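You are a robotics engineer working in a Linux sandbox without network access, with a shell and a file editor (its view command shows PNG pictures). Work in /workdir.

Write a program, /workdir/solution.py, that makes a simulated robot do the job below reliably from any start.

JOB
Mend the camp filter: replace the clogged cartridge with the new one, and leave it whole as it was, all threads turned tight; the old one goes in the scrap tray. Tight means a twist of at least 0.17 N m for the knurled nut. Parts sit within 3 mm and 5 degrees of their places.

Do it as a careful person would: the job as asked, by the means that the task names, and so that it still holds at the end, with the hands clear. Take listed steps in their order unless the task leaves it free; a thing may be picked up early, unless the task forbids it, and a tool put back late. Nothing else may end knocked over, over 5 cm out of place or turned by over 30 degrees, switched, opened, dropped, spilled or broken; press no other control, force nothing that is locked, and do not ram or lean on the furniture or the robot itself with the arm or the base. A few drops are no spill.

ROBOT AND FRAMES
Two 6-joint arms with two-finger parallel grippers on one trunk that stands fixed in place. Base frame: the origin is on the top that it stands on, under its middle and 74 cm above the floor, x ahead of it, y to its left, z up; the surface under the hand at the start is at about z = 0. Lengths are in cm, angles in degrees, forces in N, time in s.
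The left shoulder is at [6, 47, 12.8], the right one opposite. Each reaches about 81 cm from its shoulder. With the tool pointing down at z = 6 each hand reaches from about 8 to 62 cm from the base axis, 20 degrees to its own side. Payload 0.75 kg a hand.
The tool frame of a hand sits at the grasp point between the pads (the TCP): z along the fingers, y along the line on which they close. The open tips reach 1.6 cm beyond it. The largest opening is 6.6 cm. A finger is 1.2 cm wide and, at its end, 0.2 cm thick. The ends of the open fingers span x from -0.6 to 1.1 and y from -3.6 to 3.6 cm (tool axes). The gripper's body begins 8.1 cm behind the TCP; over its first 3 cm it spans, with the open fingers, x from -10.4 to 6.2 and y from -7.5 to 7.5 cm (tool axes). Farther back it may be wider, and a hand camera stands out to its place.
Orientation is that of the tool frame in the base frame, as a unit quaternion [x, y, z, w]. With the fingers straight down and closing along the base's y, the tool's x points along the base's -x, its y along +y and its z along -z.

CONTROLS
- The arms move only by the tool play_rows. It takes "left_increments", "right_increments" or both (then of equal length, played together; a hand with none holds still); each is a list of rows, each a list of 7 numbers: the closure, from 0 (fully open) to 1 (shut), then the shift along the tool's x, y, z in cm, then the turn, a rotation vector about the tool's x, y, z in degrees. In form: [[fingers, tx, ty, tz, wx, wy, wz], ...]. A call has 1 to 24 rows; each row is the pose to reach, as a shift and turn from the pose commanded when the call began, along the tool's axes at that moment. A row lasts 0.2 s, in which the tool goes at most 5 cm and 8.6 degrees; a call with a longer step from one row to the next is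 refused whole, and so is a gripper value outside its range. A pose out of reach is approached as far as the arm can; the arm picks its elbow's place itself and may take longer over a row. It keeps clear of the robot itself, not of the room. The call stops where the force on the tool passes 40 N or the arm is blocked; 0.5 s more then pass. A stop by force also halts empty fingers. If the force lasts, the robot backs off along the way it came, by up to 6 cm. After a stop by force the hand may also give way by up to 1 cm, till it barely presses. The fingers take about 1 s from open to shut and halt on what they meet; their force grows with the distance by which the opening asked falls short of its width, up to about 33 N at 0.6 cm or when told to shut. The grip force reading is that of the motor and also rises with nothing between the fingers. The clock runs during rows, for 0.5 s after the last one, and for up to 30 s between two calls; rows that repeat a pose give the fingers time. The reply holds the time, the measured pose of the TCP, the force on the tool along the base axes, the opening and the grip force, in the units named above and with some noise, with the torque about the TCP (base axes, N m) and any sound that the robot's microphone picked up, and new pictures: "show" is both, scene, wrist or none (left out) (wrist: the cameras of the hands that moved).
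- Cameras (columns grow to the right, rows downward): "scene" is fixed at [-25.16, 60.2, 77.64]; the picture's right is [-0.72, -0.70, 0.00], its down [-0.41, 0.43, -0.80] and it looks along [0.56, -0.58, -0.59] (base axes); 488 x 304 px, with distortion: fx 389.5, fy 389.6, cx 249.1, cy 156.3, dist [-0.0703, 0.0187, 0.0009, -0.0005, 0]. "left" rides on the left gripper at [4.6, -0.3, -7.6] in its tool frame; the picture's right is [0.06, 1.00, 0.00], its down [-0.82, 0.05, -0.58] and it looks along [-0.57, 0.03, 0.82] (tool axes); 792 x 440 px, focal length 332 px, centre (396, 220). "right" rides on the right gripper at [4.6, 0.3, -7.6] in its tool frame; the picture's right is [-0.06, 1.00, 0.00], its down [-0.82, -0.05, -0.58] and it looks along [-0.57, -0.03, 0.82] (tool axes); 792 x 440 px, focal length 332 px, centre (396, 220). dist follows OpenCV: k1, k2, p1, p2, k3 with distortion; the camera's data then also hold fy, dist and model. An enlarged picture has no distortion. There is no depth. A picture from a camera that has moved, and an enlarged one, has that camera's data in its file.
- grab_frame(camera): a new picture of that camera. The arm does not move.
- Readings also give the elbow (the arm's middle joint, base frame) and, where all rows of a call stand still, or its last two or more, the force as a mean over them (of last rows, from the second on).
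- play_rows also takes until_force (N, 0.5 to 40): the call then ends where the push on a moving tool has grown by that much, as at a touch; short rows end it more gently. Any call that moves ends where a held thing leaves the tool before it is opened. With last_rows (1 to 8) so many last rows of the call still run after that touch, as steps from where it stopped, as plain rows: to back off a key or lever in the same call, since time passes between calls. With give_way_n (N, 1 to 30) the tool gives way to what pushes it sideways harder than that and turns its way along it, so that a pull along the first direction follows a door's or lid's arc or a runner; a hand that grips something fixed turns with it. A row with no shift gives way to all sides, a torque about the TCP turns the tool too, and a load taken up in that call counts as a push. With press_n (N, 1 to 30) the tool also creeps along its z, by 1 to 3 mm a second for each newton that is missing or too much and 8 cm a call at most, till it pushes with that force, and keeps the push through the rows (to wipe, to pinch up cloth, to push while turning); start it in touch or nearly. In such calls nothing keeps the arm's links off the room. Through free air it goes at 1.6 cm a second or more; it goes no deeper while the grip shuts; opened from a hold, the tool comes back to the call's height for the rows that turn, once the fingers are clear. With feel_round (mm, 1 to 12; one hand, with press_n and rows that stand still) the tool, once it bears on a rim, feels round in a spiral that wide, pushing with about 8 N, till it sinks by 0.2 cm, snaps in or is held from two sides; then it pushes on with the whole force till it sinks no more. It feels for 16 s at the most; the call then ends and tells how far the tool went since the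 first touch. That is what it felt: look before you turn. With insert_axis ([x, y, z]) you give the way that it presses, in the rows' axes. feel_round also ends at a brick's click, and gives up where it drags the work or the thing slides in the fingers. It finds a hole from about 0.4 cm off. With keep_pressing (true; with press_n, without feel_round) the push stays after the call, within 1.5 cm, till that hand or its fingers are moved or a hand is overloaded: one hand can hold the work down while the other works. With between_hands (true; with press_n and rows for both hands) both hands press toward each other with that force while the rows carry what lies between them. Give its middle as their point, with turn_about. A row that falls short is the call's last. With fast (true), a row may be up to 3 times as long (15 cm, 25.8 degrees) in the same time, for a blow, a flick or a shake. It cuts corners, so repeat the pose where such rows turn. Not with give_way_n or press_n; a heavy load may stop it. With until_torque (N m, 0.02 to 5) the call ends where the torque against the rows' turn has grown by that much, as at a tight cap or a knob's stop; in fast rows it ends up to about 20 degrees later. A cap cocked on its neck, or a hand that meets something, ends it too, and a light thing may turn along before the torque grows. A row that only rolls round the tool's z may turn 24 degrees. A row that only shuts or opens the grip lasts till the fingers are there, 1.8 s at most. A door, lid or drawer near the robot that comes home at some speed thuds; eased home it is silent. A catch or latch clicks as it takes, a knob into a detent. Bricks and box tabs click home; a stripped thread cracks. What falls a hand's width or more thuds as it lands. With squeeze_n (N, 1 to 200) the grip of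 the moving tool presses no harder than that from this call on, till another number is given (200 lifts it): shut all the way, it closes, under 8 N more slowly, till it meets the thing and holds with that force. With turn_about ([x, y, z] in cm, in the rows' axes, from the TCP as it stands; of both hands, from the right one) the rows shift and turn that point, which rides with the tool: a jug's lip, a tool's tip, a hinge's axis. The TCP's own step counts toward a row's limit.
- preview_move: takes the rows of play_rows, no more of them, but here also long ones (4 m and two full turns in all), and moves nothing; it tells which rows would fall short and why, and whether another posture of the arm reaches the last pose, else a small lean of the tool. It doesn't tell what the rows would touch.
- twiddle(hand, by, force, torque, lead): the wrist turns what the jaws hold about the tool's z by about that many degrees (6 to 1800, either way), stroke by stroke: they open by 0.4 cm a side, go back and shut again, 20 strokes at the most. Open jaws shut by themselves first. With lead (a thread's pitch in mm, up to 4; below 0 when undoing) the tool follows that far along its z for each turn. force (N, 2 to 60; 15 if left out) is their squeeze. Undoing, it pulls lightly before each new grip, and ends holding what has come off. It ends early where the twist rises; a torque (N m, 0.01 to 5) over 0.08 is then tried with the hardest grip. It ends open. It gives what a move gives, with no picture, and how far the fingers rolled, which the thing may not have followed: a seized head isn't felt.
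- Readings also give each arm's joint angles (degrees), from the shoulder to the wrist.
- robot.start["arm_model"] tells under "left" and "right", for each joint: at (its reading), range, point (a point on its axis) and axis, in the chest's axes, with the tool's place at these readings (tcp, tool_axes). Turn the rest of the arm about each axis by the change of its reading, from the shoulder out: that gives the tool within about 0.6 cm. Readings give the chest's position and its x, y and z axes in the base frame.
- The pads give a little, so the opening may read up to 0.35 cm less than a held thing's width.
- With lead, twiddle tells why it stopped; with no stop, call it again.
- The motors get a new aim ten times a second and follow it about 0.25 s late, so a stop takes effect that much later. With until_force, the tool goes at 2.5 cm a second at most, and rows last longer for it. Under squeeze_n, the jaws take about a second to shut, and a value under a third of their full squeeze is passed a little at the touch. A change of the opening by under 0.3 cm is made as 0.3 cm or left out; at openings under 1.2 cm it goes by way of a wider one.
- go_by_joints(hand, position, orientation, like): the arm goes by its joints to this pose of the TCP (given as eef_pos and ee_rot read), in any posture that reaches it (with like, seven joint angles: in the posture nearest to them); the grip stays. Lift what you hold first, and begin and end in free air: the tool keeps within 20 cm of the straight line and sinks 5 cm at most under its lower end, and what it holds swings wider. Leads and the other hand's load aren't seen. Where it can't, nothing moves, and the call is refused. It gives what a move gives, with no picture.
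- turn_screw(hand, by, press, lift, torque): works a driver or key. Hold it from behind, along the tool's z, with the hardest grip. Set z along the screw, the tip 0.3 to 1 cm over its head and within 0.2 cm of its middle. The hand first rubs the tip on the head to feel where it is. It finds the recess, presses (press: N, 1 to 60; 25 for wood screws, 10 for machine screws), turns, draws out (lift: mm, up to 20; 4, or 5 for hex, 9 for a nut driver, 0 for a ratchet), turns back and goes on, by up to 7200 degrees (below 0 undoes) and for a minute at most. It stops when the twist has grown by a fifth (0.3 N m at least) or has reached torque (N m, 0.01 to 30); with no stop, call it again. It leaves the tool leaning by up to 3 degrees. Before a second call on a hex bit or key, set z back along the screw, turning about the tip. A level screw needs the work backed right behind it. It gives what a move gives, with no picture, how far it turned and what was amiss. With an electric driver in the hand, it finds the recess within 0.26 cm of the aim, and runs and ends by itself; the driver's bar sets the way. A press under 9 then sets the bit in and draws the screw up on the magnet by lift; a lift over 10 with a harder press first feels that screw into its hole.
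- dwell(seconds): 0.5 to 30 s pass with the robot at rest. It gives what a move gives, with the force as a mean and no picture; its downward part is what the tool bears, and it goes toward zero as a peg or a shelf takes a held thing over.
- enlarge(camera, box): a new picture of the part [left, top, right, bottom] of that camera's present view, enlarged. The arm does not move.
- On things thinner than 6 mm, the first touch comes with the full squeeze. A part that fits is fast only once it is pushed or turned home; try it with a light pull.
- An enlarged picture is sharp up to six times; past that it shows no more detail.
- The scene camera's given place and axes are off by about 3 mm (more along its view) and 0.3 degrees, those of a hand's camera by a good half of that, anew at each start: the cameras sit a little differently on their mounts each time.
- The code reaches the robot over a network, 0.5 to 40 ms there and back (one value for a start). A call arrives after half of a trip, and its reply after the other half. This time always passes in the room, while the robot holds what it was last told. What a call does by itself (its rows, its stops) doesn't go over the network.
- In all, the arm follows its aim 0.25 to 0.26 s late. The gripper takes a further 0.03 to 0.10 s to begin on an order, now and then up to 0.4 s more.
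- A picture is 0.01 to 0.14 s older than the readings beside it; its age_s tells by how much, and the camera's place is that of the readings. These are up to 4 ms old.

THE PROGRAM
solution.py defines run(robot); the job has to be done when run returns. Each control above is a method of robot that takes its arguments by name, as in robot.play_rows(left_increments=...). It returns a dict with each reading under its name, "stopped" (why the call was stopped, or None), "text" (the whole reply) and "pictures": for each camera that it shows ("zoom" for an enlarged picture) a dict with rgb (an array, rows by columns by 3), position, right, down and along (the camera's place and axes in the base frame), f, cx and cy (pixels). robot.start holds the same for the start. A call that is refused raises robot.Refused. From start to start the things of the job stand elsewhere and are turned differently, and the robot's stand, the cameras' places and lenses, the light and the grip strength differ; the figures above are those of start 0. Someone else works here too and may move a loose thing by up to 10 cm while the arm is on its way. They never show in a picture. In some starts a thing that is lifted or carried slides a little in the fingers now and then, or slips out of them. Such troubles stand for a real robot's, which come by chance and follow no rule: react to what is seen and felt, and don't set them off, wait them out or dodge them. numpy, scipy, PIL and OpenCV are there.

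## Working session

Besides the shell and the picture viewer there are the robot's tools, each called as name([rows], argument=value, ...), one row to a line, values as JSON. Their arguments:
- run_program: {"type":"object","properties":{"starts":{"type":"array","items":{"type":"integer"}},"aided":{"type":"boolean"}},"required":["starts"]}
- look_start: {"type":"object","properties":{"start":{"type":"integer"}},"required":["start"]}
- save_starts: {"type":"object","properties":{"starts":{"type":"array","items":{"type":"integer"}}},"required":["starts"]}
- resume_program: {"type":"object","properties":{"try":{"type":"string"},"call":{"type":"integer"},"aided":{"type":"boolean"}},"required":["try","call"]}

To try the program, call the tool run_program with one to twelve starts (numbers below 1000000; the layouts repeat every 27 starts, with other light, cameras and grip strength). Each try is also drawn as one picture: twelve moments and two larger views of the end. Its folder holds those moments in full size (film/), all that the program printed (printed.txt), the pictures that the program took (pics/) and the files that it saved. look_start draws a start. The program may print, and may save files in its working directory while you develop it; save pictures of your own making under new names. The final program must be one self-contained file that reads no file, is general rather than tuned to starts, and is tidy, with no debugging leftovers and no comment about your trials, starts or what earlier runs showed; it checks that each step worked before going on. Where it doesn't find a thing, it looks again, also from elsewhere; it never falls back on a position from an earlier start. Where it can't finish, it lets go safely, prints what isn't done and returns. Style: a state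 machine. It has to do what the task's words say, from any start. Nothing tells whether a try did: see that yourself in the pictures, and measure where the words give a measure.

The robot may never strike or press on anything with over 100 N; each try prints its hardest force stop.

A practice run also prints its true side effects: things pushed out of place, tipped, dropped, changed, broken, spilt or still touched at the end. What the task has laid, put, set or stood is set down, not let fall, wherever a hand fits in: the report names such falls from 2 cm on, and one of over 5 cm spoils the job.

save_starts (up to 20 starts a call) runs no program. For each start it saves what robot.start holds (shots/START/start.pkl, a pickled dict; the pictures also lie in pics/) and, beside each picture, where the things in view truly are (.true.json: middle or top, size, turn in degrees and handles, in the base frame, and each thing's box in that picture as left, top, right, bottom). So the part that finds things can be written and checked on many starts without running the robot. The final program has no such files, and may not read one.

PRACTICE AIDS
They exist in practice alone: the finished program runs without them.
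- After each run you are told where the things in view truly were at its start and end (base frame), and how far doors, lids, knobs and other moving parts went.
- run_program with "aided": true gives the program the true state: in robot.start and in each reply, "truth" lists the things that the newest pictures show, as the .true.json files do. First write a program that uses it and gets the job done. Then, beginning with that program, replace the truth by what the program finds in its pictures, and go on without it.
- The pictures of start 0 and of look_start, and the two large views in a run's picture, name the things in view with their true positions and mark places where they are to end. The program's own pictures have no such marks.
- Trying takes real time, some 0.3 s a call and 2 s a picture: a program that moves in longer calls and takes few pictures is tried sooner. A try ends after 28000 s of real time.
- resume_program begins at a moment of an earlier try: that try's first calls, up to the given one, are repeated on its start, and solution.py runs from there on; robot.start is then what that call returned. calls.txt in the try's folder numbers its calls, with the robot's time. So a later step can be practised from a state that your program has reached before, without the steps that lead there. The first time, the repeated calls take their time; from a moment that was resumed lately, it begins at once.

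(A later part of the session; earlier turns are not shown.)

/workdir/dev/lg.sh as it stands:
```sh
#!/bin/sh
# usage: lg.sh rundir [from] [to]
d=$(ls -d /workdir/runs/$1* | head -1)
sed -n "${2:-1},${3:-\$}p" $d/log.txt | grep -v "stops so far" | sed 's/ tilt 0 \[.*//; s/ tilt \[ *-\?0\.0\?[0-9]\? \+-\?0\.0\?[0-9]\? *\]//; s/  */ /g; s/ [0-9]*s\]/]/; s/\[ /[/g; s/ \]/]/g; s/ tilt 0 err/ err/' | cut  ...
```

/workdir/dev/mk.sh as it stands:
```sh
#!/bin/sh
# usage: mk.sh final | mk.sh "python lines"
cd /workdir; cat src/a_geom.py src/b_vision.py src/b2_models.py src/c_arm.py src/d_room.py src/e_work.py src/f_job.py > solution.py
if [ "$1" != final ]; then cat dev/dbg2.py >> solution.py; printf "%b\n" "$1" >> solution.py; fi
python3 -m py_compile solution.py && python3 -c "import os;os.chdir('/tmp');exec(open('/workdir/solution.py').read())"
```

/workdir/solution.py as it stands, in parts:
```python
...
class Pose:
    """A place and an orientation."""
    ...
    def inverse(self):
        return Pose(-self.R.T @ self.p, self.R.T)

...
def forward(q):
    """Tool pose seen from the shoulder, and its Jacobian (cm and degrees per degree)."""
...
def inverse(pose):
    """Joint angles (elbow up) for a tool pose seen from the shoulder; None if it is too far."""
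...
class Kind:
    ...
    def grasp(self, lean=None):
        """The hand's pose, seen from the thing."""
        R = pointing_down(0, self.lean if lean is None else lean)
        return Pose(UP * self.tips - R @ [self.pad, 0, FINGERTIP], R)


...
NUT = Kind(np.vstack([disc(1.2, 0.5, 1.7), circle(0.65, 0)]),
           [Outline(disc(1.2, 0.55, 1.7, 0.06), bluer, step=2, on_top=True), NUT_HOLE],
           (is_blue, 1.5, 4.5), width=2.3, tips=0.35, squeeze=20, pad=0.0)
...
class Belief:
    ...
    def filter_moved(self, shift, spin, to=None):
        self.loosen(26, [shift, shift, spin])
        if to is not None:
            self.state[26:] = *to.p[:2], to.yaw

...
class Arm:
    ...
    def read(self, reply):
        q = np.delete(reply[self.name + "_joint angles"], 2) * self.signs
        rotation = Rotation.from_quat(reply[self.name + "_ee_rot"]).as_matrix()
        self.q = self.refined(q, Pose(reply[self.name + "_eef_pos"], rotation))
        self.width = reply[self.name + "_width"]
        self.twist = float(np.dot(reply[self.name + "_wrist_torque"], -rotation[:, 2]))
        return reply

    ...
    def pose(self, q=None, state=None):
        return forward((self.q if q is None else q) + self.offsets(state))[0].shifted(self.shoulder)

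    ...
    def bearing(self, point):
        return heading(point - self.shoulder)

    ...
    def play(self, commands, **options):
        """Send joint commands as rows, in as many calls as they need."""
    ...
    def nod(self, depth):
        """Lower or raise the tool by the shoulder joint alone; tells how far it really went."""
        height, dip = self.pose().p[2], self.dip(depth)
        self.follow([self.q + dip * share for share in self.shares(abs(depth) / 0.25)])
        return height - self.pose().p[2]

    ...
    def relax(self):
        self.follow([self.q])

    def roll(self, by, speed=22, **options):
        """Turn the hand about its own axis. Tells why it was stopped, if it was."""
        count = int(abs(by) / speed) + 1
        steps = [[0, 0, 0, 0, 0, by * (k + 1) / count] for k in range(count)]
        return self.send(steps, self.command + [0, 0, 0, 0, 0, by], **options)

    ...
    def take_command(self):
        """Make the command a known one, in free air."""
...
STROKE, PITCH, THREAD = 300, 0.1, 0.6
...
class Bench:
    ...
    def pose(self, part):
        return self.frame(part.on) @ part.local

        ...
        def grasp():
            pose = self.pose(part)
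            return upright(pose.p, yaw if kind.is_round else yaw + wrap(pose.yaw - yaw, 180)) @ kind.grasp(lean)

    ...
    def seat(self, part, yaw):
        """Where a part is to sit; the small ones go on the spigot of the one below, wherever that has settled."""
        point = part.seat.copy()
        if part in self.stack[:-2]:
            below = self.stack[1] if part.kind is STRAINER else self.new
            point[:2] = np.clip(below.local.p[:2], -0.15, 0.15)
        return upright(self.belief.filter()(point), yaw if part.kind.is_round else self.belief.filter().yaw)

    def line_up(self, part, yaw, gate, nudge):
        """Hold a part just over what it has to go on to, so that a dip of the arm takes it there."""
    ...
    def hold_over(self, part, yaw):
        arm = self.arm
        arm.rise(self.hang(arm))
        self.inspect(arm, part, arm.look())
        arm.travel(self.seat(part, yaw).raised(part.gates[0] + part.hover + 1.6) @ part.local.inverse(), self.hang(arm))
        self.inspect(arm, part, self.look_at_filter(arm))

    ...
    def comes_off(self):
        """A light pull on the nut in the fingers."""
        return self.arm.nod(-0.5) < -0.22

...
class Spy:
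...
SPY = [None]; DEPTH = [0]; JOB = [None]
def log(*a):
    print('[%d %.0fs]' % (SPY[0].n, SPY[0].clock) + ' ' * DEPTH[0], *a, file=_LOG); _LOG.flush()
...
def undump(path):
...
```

```bash
cd /workdir; cat dev/dbg2.py; cat dev/off.py; cat runs/028_start5/log.txt | head -120
```

```text
# ======== development only
import pickle, time, zlib, os, traceback, functools, json
np.set_printoptions(precision=2, suppress=True, linewidth=250)
_LOG = open('log.txt', 'w')
NAMES = {'dome': 'filter dome', 'yoke': 'yoke bar', 'strainer': 'strainer disc', 'near nut': 'knurled nut', 'far nut': 'knurled nut'}
class Spy:
    def __init__(s, robot):
        s._r = robot; s.start = robot.start; s.Refused = robot.Refused; s.n = 0; s.clock = 0; s.truth = {}; s.last = robot.start; s.pics = 0
        s.note(robot.start)
    def note(s, r):
        s.clock = r.get('clock', s.clock)
        if 'right_force' in r: s.last = r
        if 'truth' in r:
            T = {}
            for x in r['truth']: T.setdefault(x['name'], []).append(x)
            s.truth = T
    def __getattr__(s, name):
        def call(**kw):
            try: r = getattr(s._r, name)(**kw)
            except s.Refused as e:
                log('  REFUSED', name, e); raise
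            s.n += 1; s.note(r)
            extra = [l for l in r.get('text', '').split('\n') if l and not l.startswith(('left_', 'right_', 'clock', 'chest', 'left joints', 'right joints')) and 'times; it has' not in l and l != 'taken']
            if extra or r.get('stopped'): log('  ROBOT:', name, r.get('stopped'), extra)
            return r
        return call
SPY = [None]; DEPTH = [0]; JOB = [None]
def log(*a):
    print('[%d %.0fs]' % (SPY[0].n, SPY[0].clock) + ' ' * DEPTH[0], *a, file=_LOG); _LOG.flush()
def true_of(part):
    T = SPY[0].truth.get(NAMES.get(part.name, part.name), [])
    if not T or part.local is None: return ''
    P = JOB[0].pose(part); mid = P(UP * part.kind.height / 2)
    t = min(T, key=lambda x: np.linalg.norm(np.array(x['centre']) - mid))
    s = 'true %s tilt %s err %s' % (t['centre'], t['tilt'], mid - t['centre'])
    if not part.kind.is_round: s += ' yaw err %.1f' % wrap(P.yaw - t['yaw'], 180)
    return s
def true_filter():
    T = SPY[0].truth.get('filter base'); F = JOB[0].belief.filter()
    return 'F %s %.1f' % (F.p[:2], F.yaw) + (' err %s %.1f tilt %s' % (F.p[:2] - T[0]['centre'][:2], wrap(F.yaw - T[0]['yaw'], 180), T[0]['tilt']) if T else '')
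def keep(view, tag, **more):
    d = dict(view.__dict__); d['image'] = cv2.imencode('.jpg', np.clip(d['image'], 0, 255).astype(np.uint8), [1, 95])[1]; d['camera'] = (view.camera.p, view.camera.R); d.update(more)
    open('v%04d_%s.pkl' % (view.n, tag.replace(' ', '_')), 'wb').write(zlib.compress(pickle.dumps(d), 1))
def short(a):
    if isinstance(a, Part): return a.name
    if isinstance(a, Arm): return a.name[0]
    if isinstance(a, Pose): return 'P%s' % a.p
    if isinstance(a, (View, list)): return ''
    if isinstance(a, float): return '%.2f' % a
    return str(a)
def hook(cls, name, before=None, after=None):
    f = getattr(cls, name)
    @functools.wraps(f)
    def g(self, *a, **k):
        if before: log(name, *[short(x) for x in a]); DEPTH[0] += 1
        try: r = f(self, *a, **k)
        finally:
            if before: DEPTH[0] -= 1
        if after: after(self, r, *a, **k)
        return r
    setattr(cls, name, g)
for n in 'take set_down fit unscrew start_nut tighten find slide line_up close_on calibrate'.split(): hook(Job, n, before=True)
_locate = locate; LAST = [None]
def locate(*a, **k):
    LAST[0] = _locate(*a, **k); return LAST[0]
def ms(): return '%d/%.2f' % (LAST[0].matched, LAST[0].share)
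def _look(arm, view):
    view.n = SPY[0].n; view.truth = SPY[0].truth; view.hand = (arm.pose().p, arm.pose().R); view.arm = arm.name; view.width = arm.width
    view.parts = {p.name: (str(getattr(p.on, 'name', p.on)), JOB[0].pose(p).p, JOB[0].pose(p).R) for p in JOB[0].parts if p.local is not None}
    view.filter = JOB[0].belief.state[26:].copy()
    if KEEP: keep(view, arm.name[0])
hook(Arm, 'look', after=_look)
hook(Job, 'sees_filter', after=lambda j, r, arm, view, **k: log('filter', arm.name[0], r, ms(), true_filter(), arm.errors()))
hook(Job, 'sees', after=lambda j, r, view, part, *a, **k: log('sees', part.name, r, ms(), part.local.p, 'tilt', LAST[0].pose.axis[:2] * 57.3, true_of(part)))
hook(Job, 'spot', after=lambda j, r, views, part: log('spot', part.name, r, part.local and part.local.p, true_of(part)))
def F(arm): r = SPY[0].last; return 'F %s' % r[arm.name + '_force']
hook(Arm, 'nod', after=lambda a, r, d: log('nod %.2f -> %.2f' % (d, r), 'z %.2f' % a.pose().p[2], F(a)))
hook(Arm, 'shut', after=lambda a, r, s: log('shut', a.width, SPY[0].last[a.name + '_finger_force'], F(a)))
hook(Arm, 'roll', after=lambda a, r, by, *x, **k: a.closure == 1 and log('roll %.0f' % by, 'q6 %.1f lag %.1f twist %.2f' % (a.q[5], a.command[5] - a.q[5], a.twist), a.width, F(a)))
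hook(Arm, 'settle', after=lambda a, r, goal, point=(0, 0, 0), after=0, **k: log('settled', a.pose(a.q + after)(point) - goal(point), goal.to(a.pose(a.q + after))[3:]))
KEEP = True
KINDS = dict(NUT=NUT, YOKE=YOKE, DOME=DOME, STRAINER=STRAINER, BLOCK=BLOCK, TOPPED_BLOCK=TOPPED_BLOCK, RING=RING, CARTRIDGE=CARTRIDGE, TRAY=TRAY)
def dump(job, state):
    class P(pickle.Pickler):
        def persistent_id(s, o):
            if o is SPY[0]: return ('robot', 0)
            if o is job.setbacks: return ('setbacks', 0)
            if callable(o) and getattr(o, '__self__', None) is job: return ('state', o.__name__)
            if isinstance(o, Kind): return ('kind', next(k for k, v in KINDS.items() if v is o))
            if isinstance(o, type) and o.__name__ in ('Arm', 'Belief', 'Part', 'Pose'): return ('class', o.__name__)
    with open('s%04d_%s.pk' % (SPY[0].n, state.__name__), 'wb') as f: P(f).dump((job.__dict__, state.__name__, SPY[0].n))
def undump(path):
    class U(pickle.Unpickler):
        def persistent_load(s, i): return SPY[0] if i[0] == 'robot' else KINDS[i[1]] if i[0] == 'kind' else (Trouble, SPY[0].Refused) if i[0] == 'setbacks' else getattr(job, i[1]) if i[0] == 'state' else globals()[i[1]]
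    job = Job.__new__(Job); d, name, n = U(open(path, 'rb')).load(); job.__dict__.update(d); SPY[0].n = n
    b = job.belief
    if len(b.state) == 27:
        k = list(range(12)) + list(range(13, 25)) + [26, 27, 28]; s = np.zeros(29); D = np.eye(29); s[k] = b.state; D[np.ix_(k, k)] = b.doubt; b.state, b.doubt = s, D
        for a in (job.arm, job.helper): a.first = 0 if a.name == 'right' else 13
    return job, getattr(job, name)
_step = Job.step
def step(job, state):
    dump(job, state); log('== STATE', state.__name__, time.strftime('%H:%M:%S'))
    if state.__name__ == STOP_AT: return None
    try: return _step(job, state)
    except Exception as e:
        log('!! TROUBLE', e, ' < '.join(f.name for f in traceback.extract_tb(e.__traceback__)[::-1] if f.name not in ('g', 'step'))); raise
Job.step = step
RESUME = None; STOP_AT = None
def run(robot):
    SPY[0] = Spy(robot)
    try:
        if RESUME:
            job, state = undump('/workdir/runs/' + RESUME); JOB[0] = job
            job.run(state)
        else:
            JOB[0] = Job(SPY[0]); JOB[0].run()
    except Exception:
        log(traceback.format_exc()); print(traceback.format_exc().split('\n')[-2])
    print('calls', SPY[0].n, 'clock', SPY[0].clock)
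import pickle,zlib,glob,sys,os
import numpy as np
for f in ['/workdir/src/a_geom.py','/workdir/src/b_vision.py','/workdir/src/b2_models.py','/workdir/src/c_arm.py','/workdir/src/d_room.py','/workdir/src/e_work.py','/workdir/src/f_job.py']: exec(open(f).read())
np.set_printoptions(precision=2, suppress=True, linewidth=220)
from PIL import Image
def load(f):
    d=pickle.loads(zlib.decompress(open(f,'rb').read())); v=View.__new__(View); v.__dict__.update(d)
    v.image=(cv2.imdecode(v.image,1) if v.image.ndim<3 else v.image).astype(np.float32); v.camera=Pose(*d['camera']); return v
def sheet(ims,cols,out='/workdir/pics/m.png'):
    h=max(i.shape[0] for i in ims); w=max(i.shape[1] for i in ims); rows=(len(ims)+cols-1)//cols
    W=np.zeros((h*rows,w*cols,3),np.uint8)
    for k,i in enumerate(ims): W[k//cols*h:k//cols*h+i.shape[0],k%cols*w:k%cols*w+i.shape[1]]=i
    Image.fromarray(W).save(out)
def ortho(v,origin,ex,ey,xr,yr,px=25,gamma=1.0,grid=1):
    xs=np.arange(xr[0],xr[1],1/px); ys=np.arange(yr[1],yr[0],-1/px)
    P=origin+xs[None,:,None]*ex+ys[:,None,None]*ey
    im=np.nan_to_num(v.colours(v.project(P))); im=(255*(im/255)**gamma).astype(np.uint8).copy()
    ov=im.copy()
    for x in np.arange(np.ceil(xr[0]),xr[1],grid):
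        c=int(round((x-xr[0])*px)); cv2.line(ov,(c,0),(c,len(ys)),(255,0,0) if x%5==0 else (255,255,0),1)
    for y in np.arange(np.ceil(yr[0]),yr[1],grid):
        c=int(round((yr[1]-y)*px)); cv2.line(ov,(0,c),(len(xs),c),(255,0,0) if y%5==0 else (255,255,0),1)
    return cv2.addWeighted(im,.7,ov,.3,0)
def draw(v,edges,pose,s=None,blockers=()):
    im=np.clip(v.image,0,255).astype(np.uint8).copy(); k=2
    im=cv2.resize(im,None,fx=k,fy=k,interpolation=cv2.INTER_CUBIC)
    for e,P,px,n in traced(v,edges,pose,v.cover(blockers)):
        for p in px: cv2.circle(im,tuple(np.round((p+.5)*k-.5).astype(int)),0,(255,255,0),-1)
    if s is not None:
        for p in s.pixels: cv2.circle(im,tuple(np.round((p+.5)*k-.5).astype(int)),1,(255,0,255),-1)
    return im
def crop(im,v,P,m=25,size=420):
    px=v.project(P)*2; lo=np.maximum(px.min(0)-m,0).astype(int); hi=np.minimum(px.max(0)+m,im.shape[1::-1]).astype(int)
    c=im[lo[1]:hi[1],lo[0]:hi[0]]; s=size/max(c.shape[:2]); return cv2.resize(c,None,fx=s,fy=s,interpolation=cv2.INTER_AREA)
KINDS = dict(NUT=NUT, YOKE=YOKE, DOME=DOME, STRAINER=STRAINER, BLOCK=BLOCK, TOPPED_BLOCK=TOPPED_BLOCK, RING=RING, CARTRIDGE=CARTRIDGE, TRAY=TRAY)
def undump(path):
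    class U(pickle.Unpickler):
        def persistent_load(s, i): return None if i[0] in ('robot','setbacks','state') else KINDS[i[1]] if i[0] == 'kind' else globals()[i[1]]
    d, name, n = U(open(path, 'rb')).load(); job = Job.__new__(Job); job.__dict__.update(d); return job
def chart_image(j,k=5,hands=()):
    H=j.heights; im=np.zeros(H.shape+(3,),np.uint8); im[H==0]=(200,190,160); im[H==.5]=(90,90,90); im[H>1]=(255,255,255)
    im=cv2.resize(im,None,fx=k,fy=k,interpolation=cv2.INTER_NEAREST)
    def poly(c,col): cv2.polylines(im,[cv2.convexHull(np.round(((c-CELLS[0,0])[:,1::-1]+.5)*k).astype(np.int32))],True,col,1)
    for c in j.clouds(): poly(c,(0,0,255))
    for c in hands: poly(c,(255,0,0))
    return np.ascontiguousarray(im[::-1,::-1])
[681 847s] sees near nut True 89/0.74 [-0.07  0.01  1.89] tilt [-0.09  1.48] true [20.2, -22.3, 21.8] tilt 0 err [-0.25 -0.18  0.07]
[681 847s] sees near nut True 91/0.75 [-0.09  0.03  1.89] tilt [0.18 0.14] true [20.2, -22.3, 21.8] tilt 0 err [-0.25 -0.17  0.07]
[684 853s] filter r True 70/1.00 F [ 36.53 -11.43] 85.3 err [-0.07 -0.23] -0.7 tilt 0 [-0.23  0.32 -0.29 -0.85  1.82  0.93 -0.15 -0.02  0.   -0.09  0.2  -0.07  0.15]
[684 853s] sees near nut True 105/0.81 [-0.03  0.03  1.86] tilt [-2.67 -1.59] true [36.3, -16.3, 21.5] tilt 1 err [-0.14 -0.18  0.05]
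[684 853s] sees near nut True 101/0.77 [-0.11  0.04  1.91] tilt [-0.05 -0.29] true [36.3, -16.3, 21.5] tilt 1 err [-0.18 -0.19  0.01]
[684 853s] line_up near nut 195.23 0.75 [0. 0. 0.]
[686 854s]  filter r True 84/0.97 F [ 36.52 -11.44] 85.2 err [-0.08 -0.24] -0.8 tilt 0 [-0.24  0.33 -0.32 -0.86  1.84  0.96 -0.15 -0.02  0.   -0.09  0.2  -0.07  0.17]
[686 854s]  sees near nut True 110/0.85 [-0.02  0.03  1.85] tilt [-3.09 -1.67] true [36.4, -16.2, 20.2] tilt 1 err [-0.11 -0.24  0.09]
[686 854s]  sees near nut True 103/0.78 [-0.11  0.04  1.89] tilt [-0.26 -0.31] true [36.4, -16.2, 20.2] tilt 1 err [-0.15 -0.26  0.04]
[688 856s]  nod 0.14 -> 0.02 z 21.11 F [-1.2, -1.0, 3.3]
[689 858s]  settled [ 0.02 -0.06  0.16] [ 0.11 -0.18  0.04]
[690 859s] nod 0.45 -> 0.47 z 20.68 F [-2.5, -2.0, 1.1]
[691 860s] nod 0.45 -> 0.15 z 20.53 F [-9.8, -11.9, -1.2]
[692 862s] nod 0.45 -> -0.00 z 20.54 F [-7.6, -7.5, 3.1]
[694 862s] filter r True 91/0.95 F [ 36.52 -11.45] 85.2 err [-0.08 -0.25] -0.8 tilt 0 [-0.24  0.35 -0.34 -0.87  1.84  0.97 -0.15 -0.02  0.   -0.09  0.2  -0.07  0.05]
[694 862s] sees near nut True 112/0.88 [-0.1   0.03  1.85] tilt [-3.06 -0.79] true [36.2, -16.4, 19.4] tilt 0 err [ 0.03 -0.21  0.16]
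[694 862s] sees near nut True 101/0.80 [-0.18  0.03  1.89] tilt [-0.17  0.15] true [36.2, -16.4, 19.4] tilt 0 err [-0.01 -0.22  0.12]
[694 862s] RESULT [0, 0, 0] nut-rod [0.1  0.   0.67] hand z 20.56 true [[37.6, -32.8, 0.9], [36.2, -16.4, 19.4]] [36.7, -11.2, 17.5]
[695 864s] nod -0.80 -> -0.87 z 21.43 F [6.2, 7.4, -0.8]
[695 864s] line_up near nut 195.23 0.75 [ 0.  -0.1  0. ]
[697 865s]  filter r True 83/0.97 F [ 36.52 -11.45] 85.2 err [-0.08 -0.25] -0.8 tilt 0 [-0.25  0.35 -0.35 -0.89  1.85  0.98 -0.15 -0.02  0.   -0.09  0.2  -0.07 -0.  ]
[697 865s]  sees near nut True 104/0.82 [-0.12  0.03  1.88] tilt [-2.7  -0.97] true [36.2, -16.4, 20.1] tilt 0 err [-0.07 -0.24  0.14]
[697 865s]  sees near nut True 101/0.79 [-0.2   0.03  1.92] tilt [-0.03 -0.2 ] true [36.2, -16.4, 20.1] tilt 0 err [-0.1  -0.25  0.1 ]
[699 868s]  settled [ 0.01 -0.05  0.05] [ 0.08 -0.21  0.22]
[700 869s] nod 0.45 -> 0.54 z 20.53 F [-5.1, -5.3, -0.5]
[701 870s] nod 0.45 -> 0.01 z 20.52 F [-7.6, -9.6, 1.6]
[703 871s] filter r True 92/0.96 F [ 36.52 -11.45] 85.2 err [-0.08 -0.25] -0.8 tilt 0 [-0.26  0.36 -0.35 -0.91  1.84  0.99 -0.15 -0.02  0.   -0.09  0.2  -0.07  0.11]
[703 871s] sees near nut True 108/0.85 [-0.12  0.03  1.9 ] tilt [-2.74 -0.83] true [36.2, -16.4, 19.4] tilt 0 err [ 0.   -0.21  0.13]
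[703 871s] sees near nut True 101/0.80 [-0.19  0.04  1.92] tilt [-0.21 -0.08] true [36.2, -16.4, 19.4] tilt 0 err [-0.03 -0.22  0.1 ]
[703 871s] RESULT [0, -0.1, 0] nut-rod [0.09 0.01 0.65] hand z 20.58 true [[37.6, -32.8, 0.9], [36.2, -16.4, 19.4]] [36.7, -11.2, 17.5]
[704 872s] nod -0.80 -> -0.87 z 21.44 F [4.5, 4.0, -2.0]
[704 872s] line_up near nut 195.23 0.75 [ 0.  -0.2  0. ]
[706 873s]  filter r True 79/0.96 F [ 36.52 -11.45] 85.2 err [-0.08 -0.25] -0.8 tilt 0 [-0.26  0.36 -0.36 -0.91  1.84  0.99 -0.15 -0.02  0.   -0.09  0.2  -0.07  0.03]
[706 873s]  sees near nut True 104/0.82 [-0.12  0.03  1.9 ] tilt [-2.57 -0.81] true [36.1, -16.5, 20.2] tilt 0 err [-0.06 -0.16  0.11]
[706 873s]  sees near nut True 101/0.80 [-0.2   0.03  1.94] tilt [-0.12 -0.03] true [36.1, -16.5, 20.2] tilt 0 err [-0.1  -0.17  0.08]
[707 874s]  settled [-0.03  0.05  0.08] [0.12 0.03 0.13]
[708 875s] nod 0.45 -> 0.41 z 20.70 F [-4.5, -3.1, 0.6]
[709 876s] nod 0.45 -> 0.16 z 20.54 F [-9.2, -9.5, -0.1]
[710 877s] nod 0.45 -> 0.01 z 20.53 F [-9.7, -8.3, 2.5]
[712 878s] filter r True 90/0.96 F [ 36.52 -11.45] 85.2 err [-0.08 -0.25] -0.8 tilt 0 [-0.25  0.35 -0.36 -0.92  1.85  1.   -0.15 -0.02  0.   -0.09  0.2  -0.07  0.05]
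[712 878s] sees near nut True 103/0.82 [-0.05  0.04  1.89] tilt [-3.13 -0.42] true [36.2, -16.4, 19.4] tilt 0 err [ 0.02 -0.21  0.14]
[712 878s] sees near nut True 101/0.80 [-0.14  0.03  1.94] tilt [ 0.13 -0.05] true [36.2, -16.4, 19.4] tilt 0 err [-0.03 -0.22  0.09]
[712 878s] RESULT [0, -0.2, 0] nut-rod [0.08 0.02 0.64] hand z 20.57 true [[37.6, -32.8, 0.9], [36.2, -16.4, 19.4]] [36.6, -11.2, 17.5]
[713 880s] nod -0.80 -> -0.85 z 21.43 F [5.6, 4.8, -3.1]
[713 880s] line_up near nut 195.23 0.75 [0.  0.2 0. ]
[715 880s]  filter r True 82/0.96 F [ 36.52 -11.46] 85.2 err [-0.08 -0.26] -0.8 tilt 0 [-0.24  0.35 -0.37 -0.93  1.86  1.   -0.15 -0.02  0.   -0.09  0.2  -0.07  0.14]
[715 880s]  sees near nut True 108/0.86 [-0.07  0.06  1.9 ] tilt [-3.23 -0.12] true [36.1, -16.1, 20.2] tilt 0 err [ 0.01 -0.25  0.1 ]
[715 880s]  sees near nut True 105/0.83 [-0.15  0.03  1.95] tilt [-0.18 -0.18] true [36.1, -16.1, 20.2] tilt 0 err [-0.03 -0.25  0.06]
[718 885s]  settled [-0.01 -0.02  0.15] [-0.2   0.01 -0.05]
[719 886s] nod 0.45 -> 0.35 z 20.85 F [-2.6, -3.2, 1.8]
[720 888s] nod 0.45 -> 0.19 z 20.65 F [-7.8, -8.7, -2.1]
[721 889s] nod 0.45 -> 0.00 z 20.65 F [-7.8, -8.1, 3.4]
[723 889s] filter r True 92/0.95 F [ 36.52 -11.46] 85.2 err [-0.08 -0.26] -0.8 tilt 0 [-0.22  0.36 -0.38 -0.91  1.87  1.01 -0.15 -0.02  0.   -0.09  0.2  -0.07  0.  ]
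[723 889s] sees near nut True 107/0.84 [-0.06  0.05  1.89] tilt [-3.13  0.1 ] true [36.2, -16.0, 19.6] tilt 0 err [ 0.01 -0.25  0.06]
[723 889s] sees near nut True 105/0.83 [-0.14  0.03  1.93] tilt [0.   0.15] true [36.2, -16.0, 19.6] tilt 0 err [-0.03 -0.26  0.01]
[723 889s] RESULT [0, 0.2, 0] nut-rod [0.08 0.39 0.76] hand z 20.70 true [[37.6, -32.8, 0.9], [36.2, -16.0, 19.6]] [36.6, -11.2, 17.5]
[724 891s] nod -0.80 -> -0.75 z 21.45 F [2.7, 3.1, -3.2]
[724 891s] line_up near nut 195.23 0.75 [0.2 0.  0. ]
[726 892s]  filter r True 85/0.97 F [ 36.52 -11.46] 85.2 err [-0.08 -0.26] -0.8 tilt 0 [-0.21  0.36 -0.37 -0.91  1.87  1.01 -0.15 -0.02  0.   -0.09  0.2  -0.07  0.1 ]
[726 892s]  sees near nut True 106/0.84 [-0.08  0.04  1.91] tilt [-2.9  -0.39] true [36.3, -16.3, 20.2] tilt 0 err [-0.08 -0.24  0.1 ]
[726 892s]  sees near nut True 102/0.81 [-0.16  0.03  1.96] tilt [-0.03 -0.22] true [36.3, -16.3, 20.2] tilt 0 err [-0.12 -0.24  0.06]
[729 896s]  settled [-0.01 -0.02  0.13] [0.48 0.07 0.02]
[730 898s] nod 0.45 -> 0.55 z 20.64 F [-7.5, -8.8, -2.6]
[731 899s] nod 0.45 -> 0.00 z 20.64 F [-8.8, -9.1, 2.9]
[733 900s] filter r True 94/0.94 F [ 36.52 -11.47] 85.2 err [-0.18 -0.27] -0.8 tilt 0 [-0.2   0.34 -0.35 -0.91  1.9   1.01 -0.15 -0.02  0.   -0.09  0.2  -0.07  0.17]
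[733 900s] sees near nut True 107/0.84 [-0.07  0.03  1.99] tilt [-3.48 -0.24] true [36.4, -16.4, 19.4] tilt 0 err [-0.12 -0.21  0.13]
[733 900s] sees near nut True 90/0.71 [-0.18  0.01  2.04] tilt [ 0.32 -0.15] true [36.4, -16.4, 19.4] tilt 0 err [-0.17 -0.22  0.08]
[733 900s] RESULT [0.2, 0, 0] nut-rod [0.14 0.03 0.63] hand z 20.67 true [[37.6, -32.8, 0.9], [36.4, -16.4, 19.4]] [36.7, -11.2, 17.5]
[734 901s] nod -0.80 -> -0.71 z 21.38 F [3.0, 2.3, -5.7]
[734 901s] line_up near nut 195.23 0.75 [-0.2  0.   0. ]
[736 902s]  filter r True 72/0.97 F [ 36.52 -11.47] 85.2 err [-0.18 -0.27] -0.8 tilt 0 [-0.18  0.33 -0.36 -0.89  1.91  1.   -0.15 -0.02  0.   -0.09  0.2  -0.07  0.36]
[736 902s]  sees near nut True 107/0.84 [-0.11  0.02  2.02] tilt [-3.26 -0.39] true [36.0, -16.4, 20.2] tilt 1 err [-0.07 -0.19  0.06]
[736 902s]  sees near nut True 102/0.80 [-0.19  0.01  2.05] tilt [-0.42 -0.04] true [36.0, -16.4, 20.2] tilt 1 err [-0.1  -0.19  0.03]
[737 903s]  settled [0.01 0.03 0.08] [ 0.05 -0.2  -0.15]
[738 904s] nod 0.45 -> 0.38 z 20.85 F [-2.9, -3.4, 1.2]
[739 905s] nod 0.45 -> 0.08 z 20.77 F [-7.7, -7.8, 1.5]
[741 906s] filter r True 80/0.95 F [ 36.52 -11.47] 85.2 err [-0.18 -0.27] -0.8 tilt 0 [-0.18  0.32 -0.35 -0.89  1.93  1.01 -0.15 -0.02  0.   -0.09  0.2  -0.07  0.36]
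[741 906s] sees near nut True 106/0.83 [-0.08  0.03  1.99] tilt [-3.42 -0.42] true [36.1, -16.3, 19.6] tilt 1 err [-0.12 -0.2   0.05]
[741 906s] sees near nut True 98/0.77 [-0.18  0.01  2.05] tilt [-0.2  -0.13] true [36.1, -16.3, 19.6] tilt 1 err [-0.17 -0.21 -0.01]
[741 906s] RESULT [-0.2, 0, 0] nut-rod [-0.16  0.14  0.74] hand z 20.79 true [[37.6, -32.8, 0.9], [36.1, -16.3, 19.6]] [36.7, -11.2, 17.5]
[742 908s] nod -0.80 -> -0.79 z 21.58 F [3.7, 2.3, -4.1]
[742 908s] line_up near nut 195.23 0.75 [ 0.1 -0.1  0. ]
[744 908s]  filter r True 79/0.95 F [ 36.53 -11.47] 85.2 err [-0.17 -0.27] -0.8 tilt 0 [-0.17  0.31 -0.34 -0.89  1.94  1.01 -0.15 -0.02  0.   -0.09  0.2  -0.07  0.37]
[744 908s]  sees near nut True 109/0.85 [-0.1   0.03  2.01] tilt [-3.01 -0.08] true [36.3, -16.4, 20.2] tilt 0 err [-0.17 -0.24  0.07]
[744 908s]  sees near nut True 101/0.80 [-0.18  0.01  2.05] tilt [ 0.15 -0.02] true [36.3, -16.4, 20.2] tilt 0 err [-0.21 -0.25  0.03]
[745 909s]  settled [0.04 0.04 0.08] [ 0.27 -0.25  0.18]
[746 910s] nod 0.45 -> 0.42 z 20.82 F [-6.5, -5.6, -0.9]
[747 911s] nod 0.45 -> 0.15 z 20.66 F [-6.8, -6.2, 3.4]
[748 912s] nod 0.45 -> 0.00 z 20.66 F [-3.4, -3.7, 6.1]
[750 913s] filter r True 93/0.96 F [ 36.53 -11.46] 85.2 err [-0.17 -0.26] -0.8 tilt 0 [-0.15  0.32 -0.35 -0.88  1.92  1.02 -0.15 -0.02  0.   -0.09  0.2  -0.07  0.43]
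[750 913s] sees near nut True 105/0.83 [-0.09  0.04  1.98] tilt [-3.22 -0.06] true [36.4, -16.4, 19.4] tilt 0 err [-0.14 -0.22  0.15]
[750 913s] sees near nut True 98/0.77 [-0.16  0.02  2.01] tilt [-0.1  -0.14] true [36.4, -16.4, 19.4] tilt 0 err [-0.17 -0.23  0.12]
[750 913s] RESULT [0.1, -0.1, 0] nut-rod [0.14 0.02 0.67] hand z 20.69 true [[37.6, -32.8, 0.9], [36.4, -16.4, 19.4]] [36.7, -11.2, 17.5]
[751 915s] nod -0.80 -> -0.88 z 21.56 F [8.0, 6.7, -0.5]
[751 915s] line_up near nut 195.23 0.75 [-0.1 -0.1  0. ]
[753 916s]  filter r True 72/0.97 F [ 36.53 -11.46] 85.2 err [-0.17 -0.26] -0.8 tilt 0 [-0.15  0.32 -0.35 -0.89  1.92  1.03 -0.15 -0.02  0.   -0.09  0.2  -0.07  0.51]
[753 916s]  sees near nut True 99/0.78 [-0.1   0.03  2.  ] tilt [-3.2  -0.22] true [36.1, -16.5, 20.1] tilt 0 err [-0.09 -0.14  0.1 ]
[753 916s]  sees near nut True 93/0.73 [-0.19  0.01  2.05] tilt [-0.12 -0.11] true [36.1, -16.5, 20.1] tilt 0 err [-0.13 -0.15  0.05]
[754 917s]  settled [ 0.06 -0.01  0.08] [-0.02 -0.26 -0.23]
[755 918s] nod 0.45 -> 0.45 z 20.78 F [-6.1, -5.7, -1.6]
[756 919s] nod 0.45 -> 0.11 z 20.67 F [-5.8, -7.4, 2.6]
[758 920s] filter r True 89/0.96 F [ 36.53 -11.47] 85.2 err [-0.17 -0.27] -0.8 tilt 0 [-0.15  0.31 -0.33 -0.9   1.94  1.03 -0.15 -0.02  0.   -0.09  0.2  -0.07  0.6 ]
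[758 920s] sees near nut True 105/0.83 [-0.04  0.05  1.99] tilt [-3.35  0.16] true [36.4, -16.4, 19.4] tilt 0 err [-0.13 -0.21  0.15]
[758 920s] sees near nut True 100/0.79 [-0.12  0.03  2.03] tilt [-0.36  0.01] true [36.4, -16.4, 19.4] tilt 0 err [-0.17 -0.22  0.11]
[758 920s] RESULT [-0.1, -0.1, 0] nut-rod [0.14 0.03 0.66] hand z 20.69 true [[37.6, -32.8, 0.9], [36.4, -16.4, 19.4]] [36.7, -11.2, 17.5]
[759 921s] nod -0.80 -> -0.92 z 21.61 F [4.9, 4.2, -1.7]
[759 921s] line_up near nut 195.23 0.75 [ 0.  -0.3  0. ]
[761 922s]  filter r True 72/0.99 F [ 36.53 -11.47] 85.3 err [-0.17 -0.27] -0.7 tilt 0 [-0.14  0.3  -0.35 -0.89  1.93  1.03 -0.15 -0.02  0.   -0.09  0.2  -0.07  0.67]
[761 922s]  sees near nut True 102/0.80 [-0.04  0.05  2.  ] tilt [-3.57 -0.86] true [36.1, -16.6, 20.2] tilt 0 err [-0.09 -0.22  0.12]
[761 922s]  sees near nut True 95/0.75 [-0.14  0.03  2.07] tilt [-0.25 -0.42] true [36.1, -16.6, 20.2] tilt 0 err [-0.14 -0.23  0.06]
[762 923s]  settled [ 0.01 -0.01  0.08] [ 0.16 -0.08  0.09]
[763 924s] nod 0.45 -> 0.29 z 20.95 F [-0.6, -0.6, 3.7]
[764 925s] nod 0.45 -> 0.27 z 20.68 F [-3.8, -3.6, 0.9]
[765 926s] nod 0.45 -> 0.00 z 20.68 F [-7.4, -8.6, 4.8]
[767 927s] filter r True 86/0.97 F [ 36.53 -11.47] 85.3 err [-0.17 -0.17] -0.7 tilt 0 [-0.13  0.32 -0.35 -0.89  1.93  1.04 -0.15 -0.02  0.   -0.09  0.2  -0.08  0.69]
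[767 927s] sees near nut True 108/0.87 [0.01 0.05 1.98] tilt [-3.93 -0.7 ] true [36.4, -16.5, 19.4] tilt 0 err [-0.17 -0.13  0.15]
[767 927s] sees near nut True 89/0.71 [-0.09  0.04  2.02] tilt [-0.13 -0.4 ] true [36.4, -16.5, 19.4] tilt 0 err [-0.21 -0.14  0.11]
[767 927s] RESULT [0, -0.3, 0] nut-rod [0.09 0.02 0.66] hand z 20.68 true [[37.6, -32.8, 0.9], [36.4, -16.5, 19.4]] [36.8, -11.3, 17.5]
[768 929s] nod -0.80 -> -0.02 z 20.70 F [14.7, 13.7, -2.3]
```

```bash
cd /workdir; grep -n "start_nut\|TROUBLE\|STATE" runs/027_start5/log.txt | tail -20; n=$(grep -n "start_nut near" runs/027_start5/log.txt | head -1 | cut -d: -f1); dev/lg.sh 027_start5 $n $((n+110)) | grep -v "filter r\|True 1[01]./0.8. .* tilt \[-[23]" | cut -c1-130
```

```text
516:[665 830s] == STATE start_nuts 14:54:18
527:[679 846s] start_nut near nut
579:[728 920s] !! TROUBLE the right arm was stopped: stopped in row 5 (right hand): the force on the tool passed its limit at 40 N (the readings are from after the stop); the commanded pose is now the measured one play < follow < nod < start_nut < start_nuts
580:[728 920s] == STATE recover 14:57:35
590:[737 932s] == STATE start_nuts 14:58:06
591:[737 932s] start_nut near nut
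978:[966 1291s] !! TROUBLE the near nut does not take the thread start_nut < start_nuts
979:[966 1291s] == STATE recover 15:06:21
988:[974 1302s] == STATE start_nuts 15:06:37
989:[974 1302s] start_nut near nut
1391:[1216 1685s] !! TROUBLE the near nut does not take the thread start_nut < start_nuts
1392:[1216 1685s] == STATE recover 15:14:55
1401:[1224 1696s] == STATE start_nuts 15:15:10
1402:[1224 1696s] start_nut near nut
1805:[1467 2078s] !! TROUBLE the near nut does not take the thread start_nut < start_nuts
1806:[1467 2078s] == STATE recover 15:23:23
1815:[1475 2089s] == STATE start_nuts 15:23:36
1816:[1475 2089s] start_nut near nut
2216:[1715 2470s] !! TROUBLE the near nut does not take the thread start_nut < start_nuts
2217:[1715 2470s] == STATE give_up 15:31:25
[679] start_nut near nut
[680] sees near nut True 81/0.71 [-0.07 0.02 1.91] tilt [0.09 1.54] true [20.2, -22.3, 21.8] err [-0.25 -0.14 0.04]
[680] sees near nut True 78/0.68 [-0.1 0.04 1.92] tilt [0.02 0.13] true [20.2, -22.3, 21.8] err [-0.25 -0.13 0.03]
[683] sees near nut True 86/0.86 [-0.08 0.02 1.91] tilt [-2.58 -1.29] true [36.2, -16.3, 21.5] err [-0.09 -0.19 0.04]
[683] sees near nut True 81/0.79 [-0.18 0.03 1.98] tilt [-0.34 -0.17] true [36.2, -16.3, 21.5] err [-0.15 -0.21 -0.03]
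[683] line_up near nut 195.23 0.75 [0. 0. 0.]
[685] sees near nut True 83/0.85 [-0.13 0.03 1.95] tilt [-1.6 -0.31] true [36.2, -16.3, 20.4] err [-0.09 -0.18 -0.05]
[685] sees near nut True 81/0.83 [-0.18 0.02 1.99] tilt [-0.23 -0.03] true [36.2, -16.3, 20.4] err [-0.12 -0.18 -0.09]
[688] settled [0. 0.03 -0.08] [0.16 -0.56 0.05]
[689] nod 0.75 -> 0.43 z 20.59 F [-2.6, -4.0, 4.8]
[690] roll 315 q6 163.7 lag 0.5 twist 0.04 2.22 F [-2.8, -5.3, 4.8]
[692] nod -0.50 -> -0.65 z 21.23 F [12.4, 11.3, 4.0]
[693] nod -0.60 -> -0.62 z 21.86 F [8.8, 8.7, 1.8]
[694] roll -315 q6 -150.1 lag -0.8 twist 0.00 2.22 F [7.0, 5.3, 1.1]
[694] line_up near nut 195.23 0.75 [0. 0. 0.]
[696] sees near nut True 84/0.83 [-0.11 0.03 1.91] tilt [-2.47 -1.45] true [36.1, -16.2, 20.2] tilt 1 err [-0.14 -0.28 0.01]
[696] sees near nut True 79/0.79 [-0.25 0.03 2.03] tilt [-0.19 -0.2] true [36.1, -16.2, 20.2] tilt 1 err [-0.24 -0.31 -0.11]
[698] settled [0.02 0.05 -0.03] [0.21 -0.72 -0.07]
[699] nod 0.75 -> 0.52 z 20.59 F [-3.8, -4.5, 4.8]
[700] roll 315 q6 163.6 lag 0.7 twist 0.02 2.22 F [-1.0, -3.8, 4.9]
[702] nod -0.50 -> -0.65 z 21.21 F [7.5, 6.7, 0.0]
[703] nod -0.60 -> -0.65 z 21.87 F [8.5, 7.7, 0.9]
[704] roll -315 q6 -150.7 lag -0.6 twist -0.01 2.22 F [4.9, 6.4, -0.5]
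[704] line_up near nut 195.23 0.75 [0.11 0. 0.]
[706] sees near nut True 92/0.85 [-0.07 0.04 1.83] tilt [-2.74 -0.85] true [36.3, -16.3, 20.3] tilt 1 err [-0.08 -0.23 0.07]
[706] sees near nut True 81/0.81 [-0.22 0.04 1.97] tilt [-0.23 -0.01] true [36.3, -16.3, 20.3] tilt 1 err [-0.19 -0.25 -0.06]
[708] settled [-0.05 -0.01 -0.06] [0.03 -0.3 0.06]
[709] nod 0.75 -> 0.44 z 20.56 F [3.8, 2.4, 11.7]
[710] roll 315 q6 163.4 lag 0.6 twist 0.02 2.19 F [-2.8, -4.8, 5.6]
[712] nod -0.50 -> -0.61 z 21.15 F [9.9, 10.5, 2.8]
[713] nod -0.60 -> -0.85 z 21.99 F [13.1, 13.1, 5.0]
[714] roll -315 q6 -150.6 lag -0.7 twist 0.01 2.19 F [7.7, 8.2, 1.1]
[714] line_up near nut 195.23 0.75 [0. 0.11 0.]
[716] sees near nut True 88/0.89 [-0.12 0.04 1.85] tilt [-1.87 -0.37] true [36.2, -16.2, 20.3] tilt 1 err [-0.14 -0.26 -0.01]
[716] sees near nut True 87/0.88 [-0.21 0.03 1.92] true [36.2, -16.2, 20.3] tilt 1 err [-0.2 -0.27 -0.08]
[717] settled [-0.07 0.01 -0.02] [0.03 0.07 0.17]
[718] nod 0.75 -> 0.48 z 20.53 F [-5.9, -6.4, 2.3]
[719] roll 315 q6 163.2 lag 0.8 twist 0.07 2.19 F [-1.0, -3.9, 6.3]
[721] nod -0.50 -> -0.70 z 21.24 F [12.0, 10.8, 3.7]
[722] nod -0.60 -> -0.64 z 21.88 F [8.1, 7.0, -1.0]
[723] roll -315 q6 -150.5 lag -0.8 twist -0.01 2.19 F [9.7, 8.2, 3.9]
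[723] line_up near nut 195.23 0.75 [-0.11 0. 0.]
[725] sees near nut True 88/0.89 [-0.12 0.05 1.83] tilt [-2. -0.34] true [36.1, -16.4, 20.3] tilt 1 err [-0.12 -0.2 -0.02]
[725] sees near nut True 87/0.88 [-0.2 0.03 1.88] tilt [-0.18 -0.17] true [36.1, -16.4, 20.3] tilt 1 err [-0.17 -0.21 -0.07]
[727] settled [-0.02 0.02 0.08] [0.36 -0.29 0.07]
[728] !! TROUBLE the right arm was stopped: stopped in row 5 (right hand): the force on the tool passed its limit at 40 N (the rea
[728] == STATE recover 14:57:35
[737] == STATE start_nuts 14:58:06
[737] start_nut near nut
[738] sees near nut True 59/0.67 [-0.79 0.02 2.42] tilt [-9.23 -13.05] true [26.3, -23.3, 25.8] tilt 7 err [0.2 0.19 -0.46]
[741] sees near nut True 108/0.82 [-0.13 0.03 1.82] tilt [-10.67 -5.35] true [36.5, -16.2, 23.2] tilt 11 err [-0.08 -0.2 0.02]
[741] line_up near nut 195.25 0.75 [0. 0. 0.]
[743] sees near nut True 89/0.87 [-0.13 0.03 1.82] tilt [-1.6 -1.99] true [36.2, -16.3, 21.2] tilt 1 err [-0.11 -0.18 -0.]
[743] sees near nut True 89/0.87 [-0.15 0.04 1.83] tilt [-1.16 -1.38] true [36.2, -16.3, 21.2] tilt 1 err [-0.12 -0.19 -0.02]
[747] nod 0.59 -> -0.02 z 21.54 F [-6.4, -7.7, -4.2]
[748] nod 0.91 -> -0.10 z 21.63 F [-2.4, -3.2, 1.5]
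[749] nod 1.01 -> 0.06 z 21.57 F [-7.8, -8.9, -4.4]
[750] nod 0.95 -> 0.02 z 21.56 F [-6.1, -8.1, -3.2]
[751] settled [0.02 0.05 0.95] [0.49 -0.82 0.02]
[752] nod 0.75 -> -0.02 z 21.89 F [-3.7, -5.1, -2.2]
[753] roll 315 q6 162.7 lag 0.9 twist 0.06 2.16 F [-4.9, -5.2, -2.4]
[755] nod -0.50 -> -1.46 z 23.67 F [2.8, 2.9, -3.6]
[756] nod -0.60 -> -1.65 z 25.31 F [5.3, 2.9, -2.1]
[757] roll -315 q6 -151.6 lag -0.7 twist -0.03 2.16 F [7.0, 7.8, 2.2]
[757] line_up near nut 195.25 0.75 [0. 0. 0.]
[759] sees near nut True 92/0.90 [-0.13 0.03 1.82] tilt [-1.41 -1.64] true [36.2, -16.4, 21.3] tilt 1 err [-0.1 -0.22 -0.01]
[759] sees near nut True 92/0.90 [-0.15 0.03 1.83] tilt [-1.03 -1.28] true [36.2, -16.4, 21.3] tilt 1 err [-0.11 -0.22 -0.02]
[763] nod 0.55 -> -0.00 z 21.48 F [-4.5, -6.6, -2.7]
[764] nod 0.86 -> -0.02 z 21.51 F [-6.0, -6.1, -3.0]
```

```bash
cd /workdir; cat > dev/x2.py <<'EOF'

def stir(arm, by, offsets):
    J = forward(arm.q)[1]
    base = arm.command.copy()
    cmds = []
    for k, o in enumerate(offsets):
        w = np.linalg.solve(J[:2, 3:5], o[:2])
        cmds.append(base + np.r_[0, 0, 0, w, by * (k + 1) / len(offsets)])
    arm.play(cmds)
def experiment(job):
    arm, nut = job.arm, job.nuts[0]
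    nut.on, nut.local = arm, Pose([-0.1, 0.03, 1.92], NUT.grasp().inverse().R); arm.closure = 1.0
    arm.read(SPY[0].start); arm.take_command()
    yaw = arm.bearing(job.seat(nut, 0).p) + STROKE / 2
    job.hold_over(nut, yaw)
    t = np.linspace(0, 1, 24)
    spiral = np.c_[np.cos(6 * np.pi * t), np.sin(6 * np.pi * t)] * (0.5 * np.sin(np.pi * t))[:, None]
    for nudge in ([0,0,0],[0,-.15,0],[.15,0,0],[-.15,0,0],[0,.15,0]):
        for kind, depth in (('plain', 0.4), ('plain', 0.15), ('stir', 0.3)):
            job.line_up(nut, yaw, nut.gates[0], np.array(nudge, float))
            went = arm.nod(nut.hover + 0.1 + depth)
            p0 = job.pose(nut).p - job.seat(nut, 0).p
            q0 = arm.q[5]
            if kind == 'plain': arm.roll(60, 8)
            else: stir(arm, 180, spiral)
            p1 = job.pose(nut).p - job.seat(nut, 0).p
            arm.relax(); off = job.comes_off()
            log('RESULT', nudge, kind, depth, 'went %.2f' % went, 'nut-rod', p0, p1, 'ENGAGED' if not off else 'free')
            if not off:
                arm.relax(); arm.roll(q0 - 20 - arm.q[5])
                if not job.comes_off(): log('RESULT stuck'); return
                arm.nod(-0.6); arm.roll(q0 - arm.q[5])
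            else:
                arm.nod(-0.6); arm.roll(q0 - arm.q[5])
            job.belief.filter_moved(0.08, 0.4)
def run(robot):
    SPY[0] = Spy(robot); job, state = undump('/workdir/runs/027_start5/' + sorted(f for f in os.listdir('/workdir/runs/027_start5') if 'start_nuts' in f)[0]); JOB[0] = job; SPY[0].n = 679
    try: experiment(job)
    except Exception: log(traceback.format_exc())
EOF
dev/mk.sh "KEEP=False"; cat dev/x2.py >> solution.py
```

```text
(no output)
```

resume_program(try="runs/027_start5", call=679, aided=true)

```text
start 5: the program ran to its end; ended at 1087 s after 191 calls; force stops 0; side effects: wf nut1 is still touched; picture: runs/029_start5/film.png
truly, at the start (base frame, cm): new cartridge middle [39.6, -26.6, 4.3], turned 10.0 degrees; carbon block middle [37.0, -10.0, 13.2], turned -90.0 degrees; strainer disc middle [37.0, -10.0, 14.5], turned -90.0 degrees; filter dome middle [37.0, -10.0, 10.0], turned -90.0 degrees; yoke bar middle [37.0, -10.0, 17.5], turned -90.0 degrees; knurled nut middle [37.0, -4.8, 18.8], turned -90.0 degrees; knurled nut middle [37.0, -15.2, 18.8], turned -90.0 degrees; clogged cartridge middle [37.0, -10.0, 8.1], turned -90.0 degrees; scrap top [38.0, 17.0, 0.4], turned -90.0 degrees; filter base middle [37.0, -10.0, 9.4], turned -90.0 degrees; scrap tray middle [38.0, 17.0, 1.3], turned -90.0 degrees
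truly, at the end (base frame, cm): new cartridge middle [37.3, -11.5, 8.1], turned 99.0 degrees; carbon block middle [37.3, -11.4, 13.2], turned -89.0 degrees; strainer disc middle [37.3, -11.4, 14.5], turned -89.0 degrees; filter dome middle [37.2, -11.5, 10.0], turned -90.0 degrees; yoke bar middle [37.4, -11.6, 17.5], turned -89.0 degrees; knurled nut middle [37.6, -32.8, 0.9], turned -56.0 degrees; knurled nut middle [37.3, -16.7, 20.8], turned 129.0 degrees; clogged cartridge middle [38.0, 17.0, 4.7], turned -57.0 degrees; scrap top [38.0, 17.0, 0.4], turned -90.0 degrees; filter base middle [37.3, -11.5, 9.4], turned -89.0 degrees; filter leaflet middle [62.4, 10.5, 13.3], turned -87.0 degrees; scrap tray middle [38.0, 17.0, 1.3], turned -90.0 degrees
```

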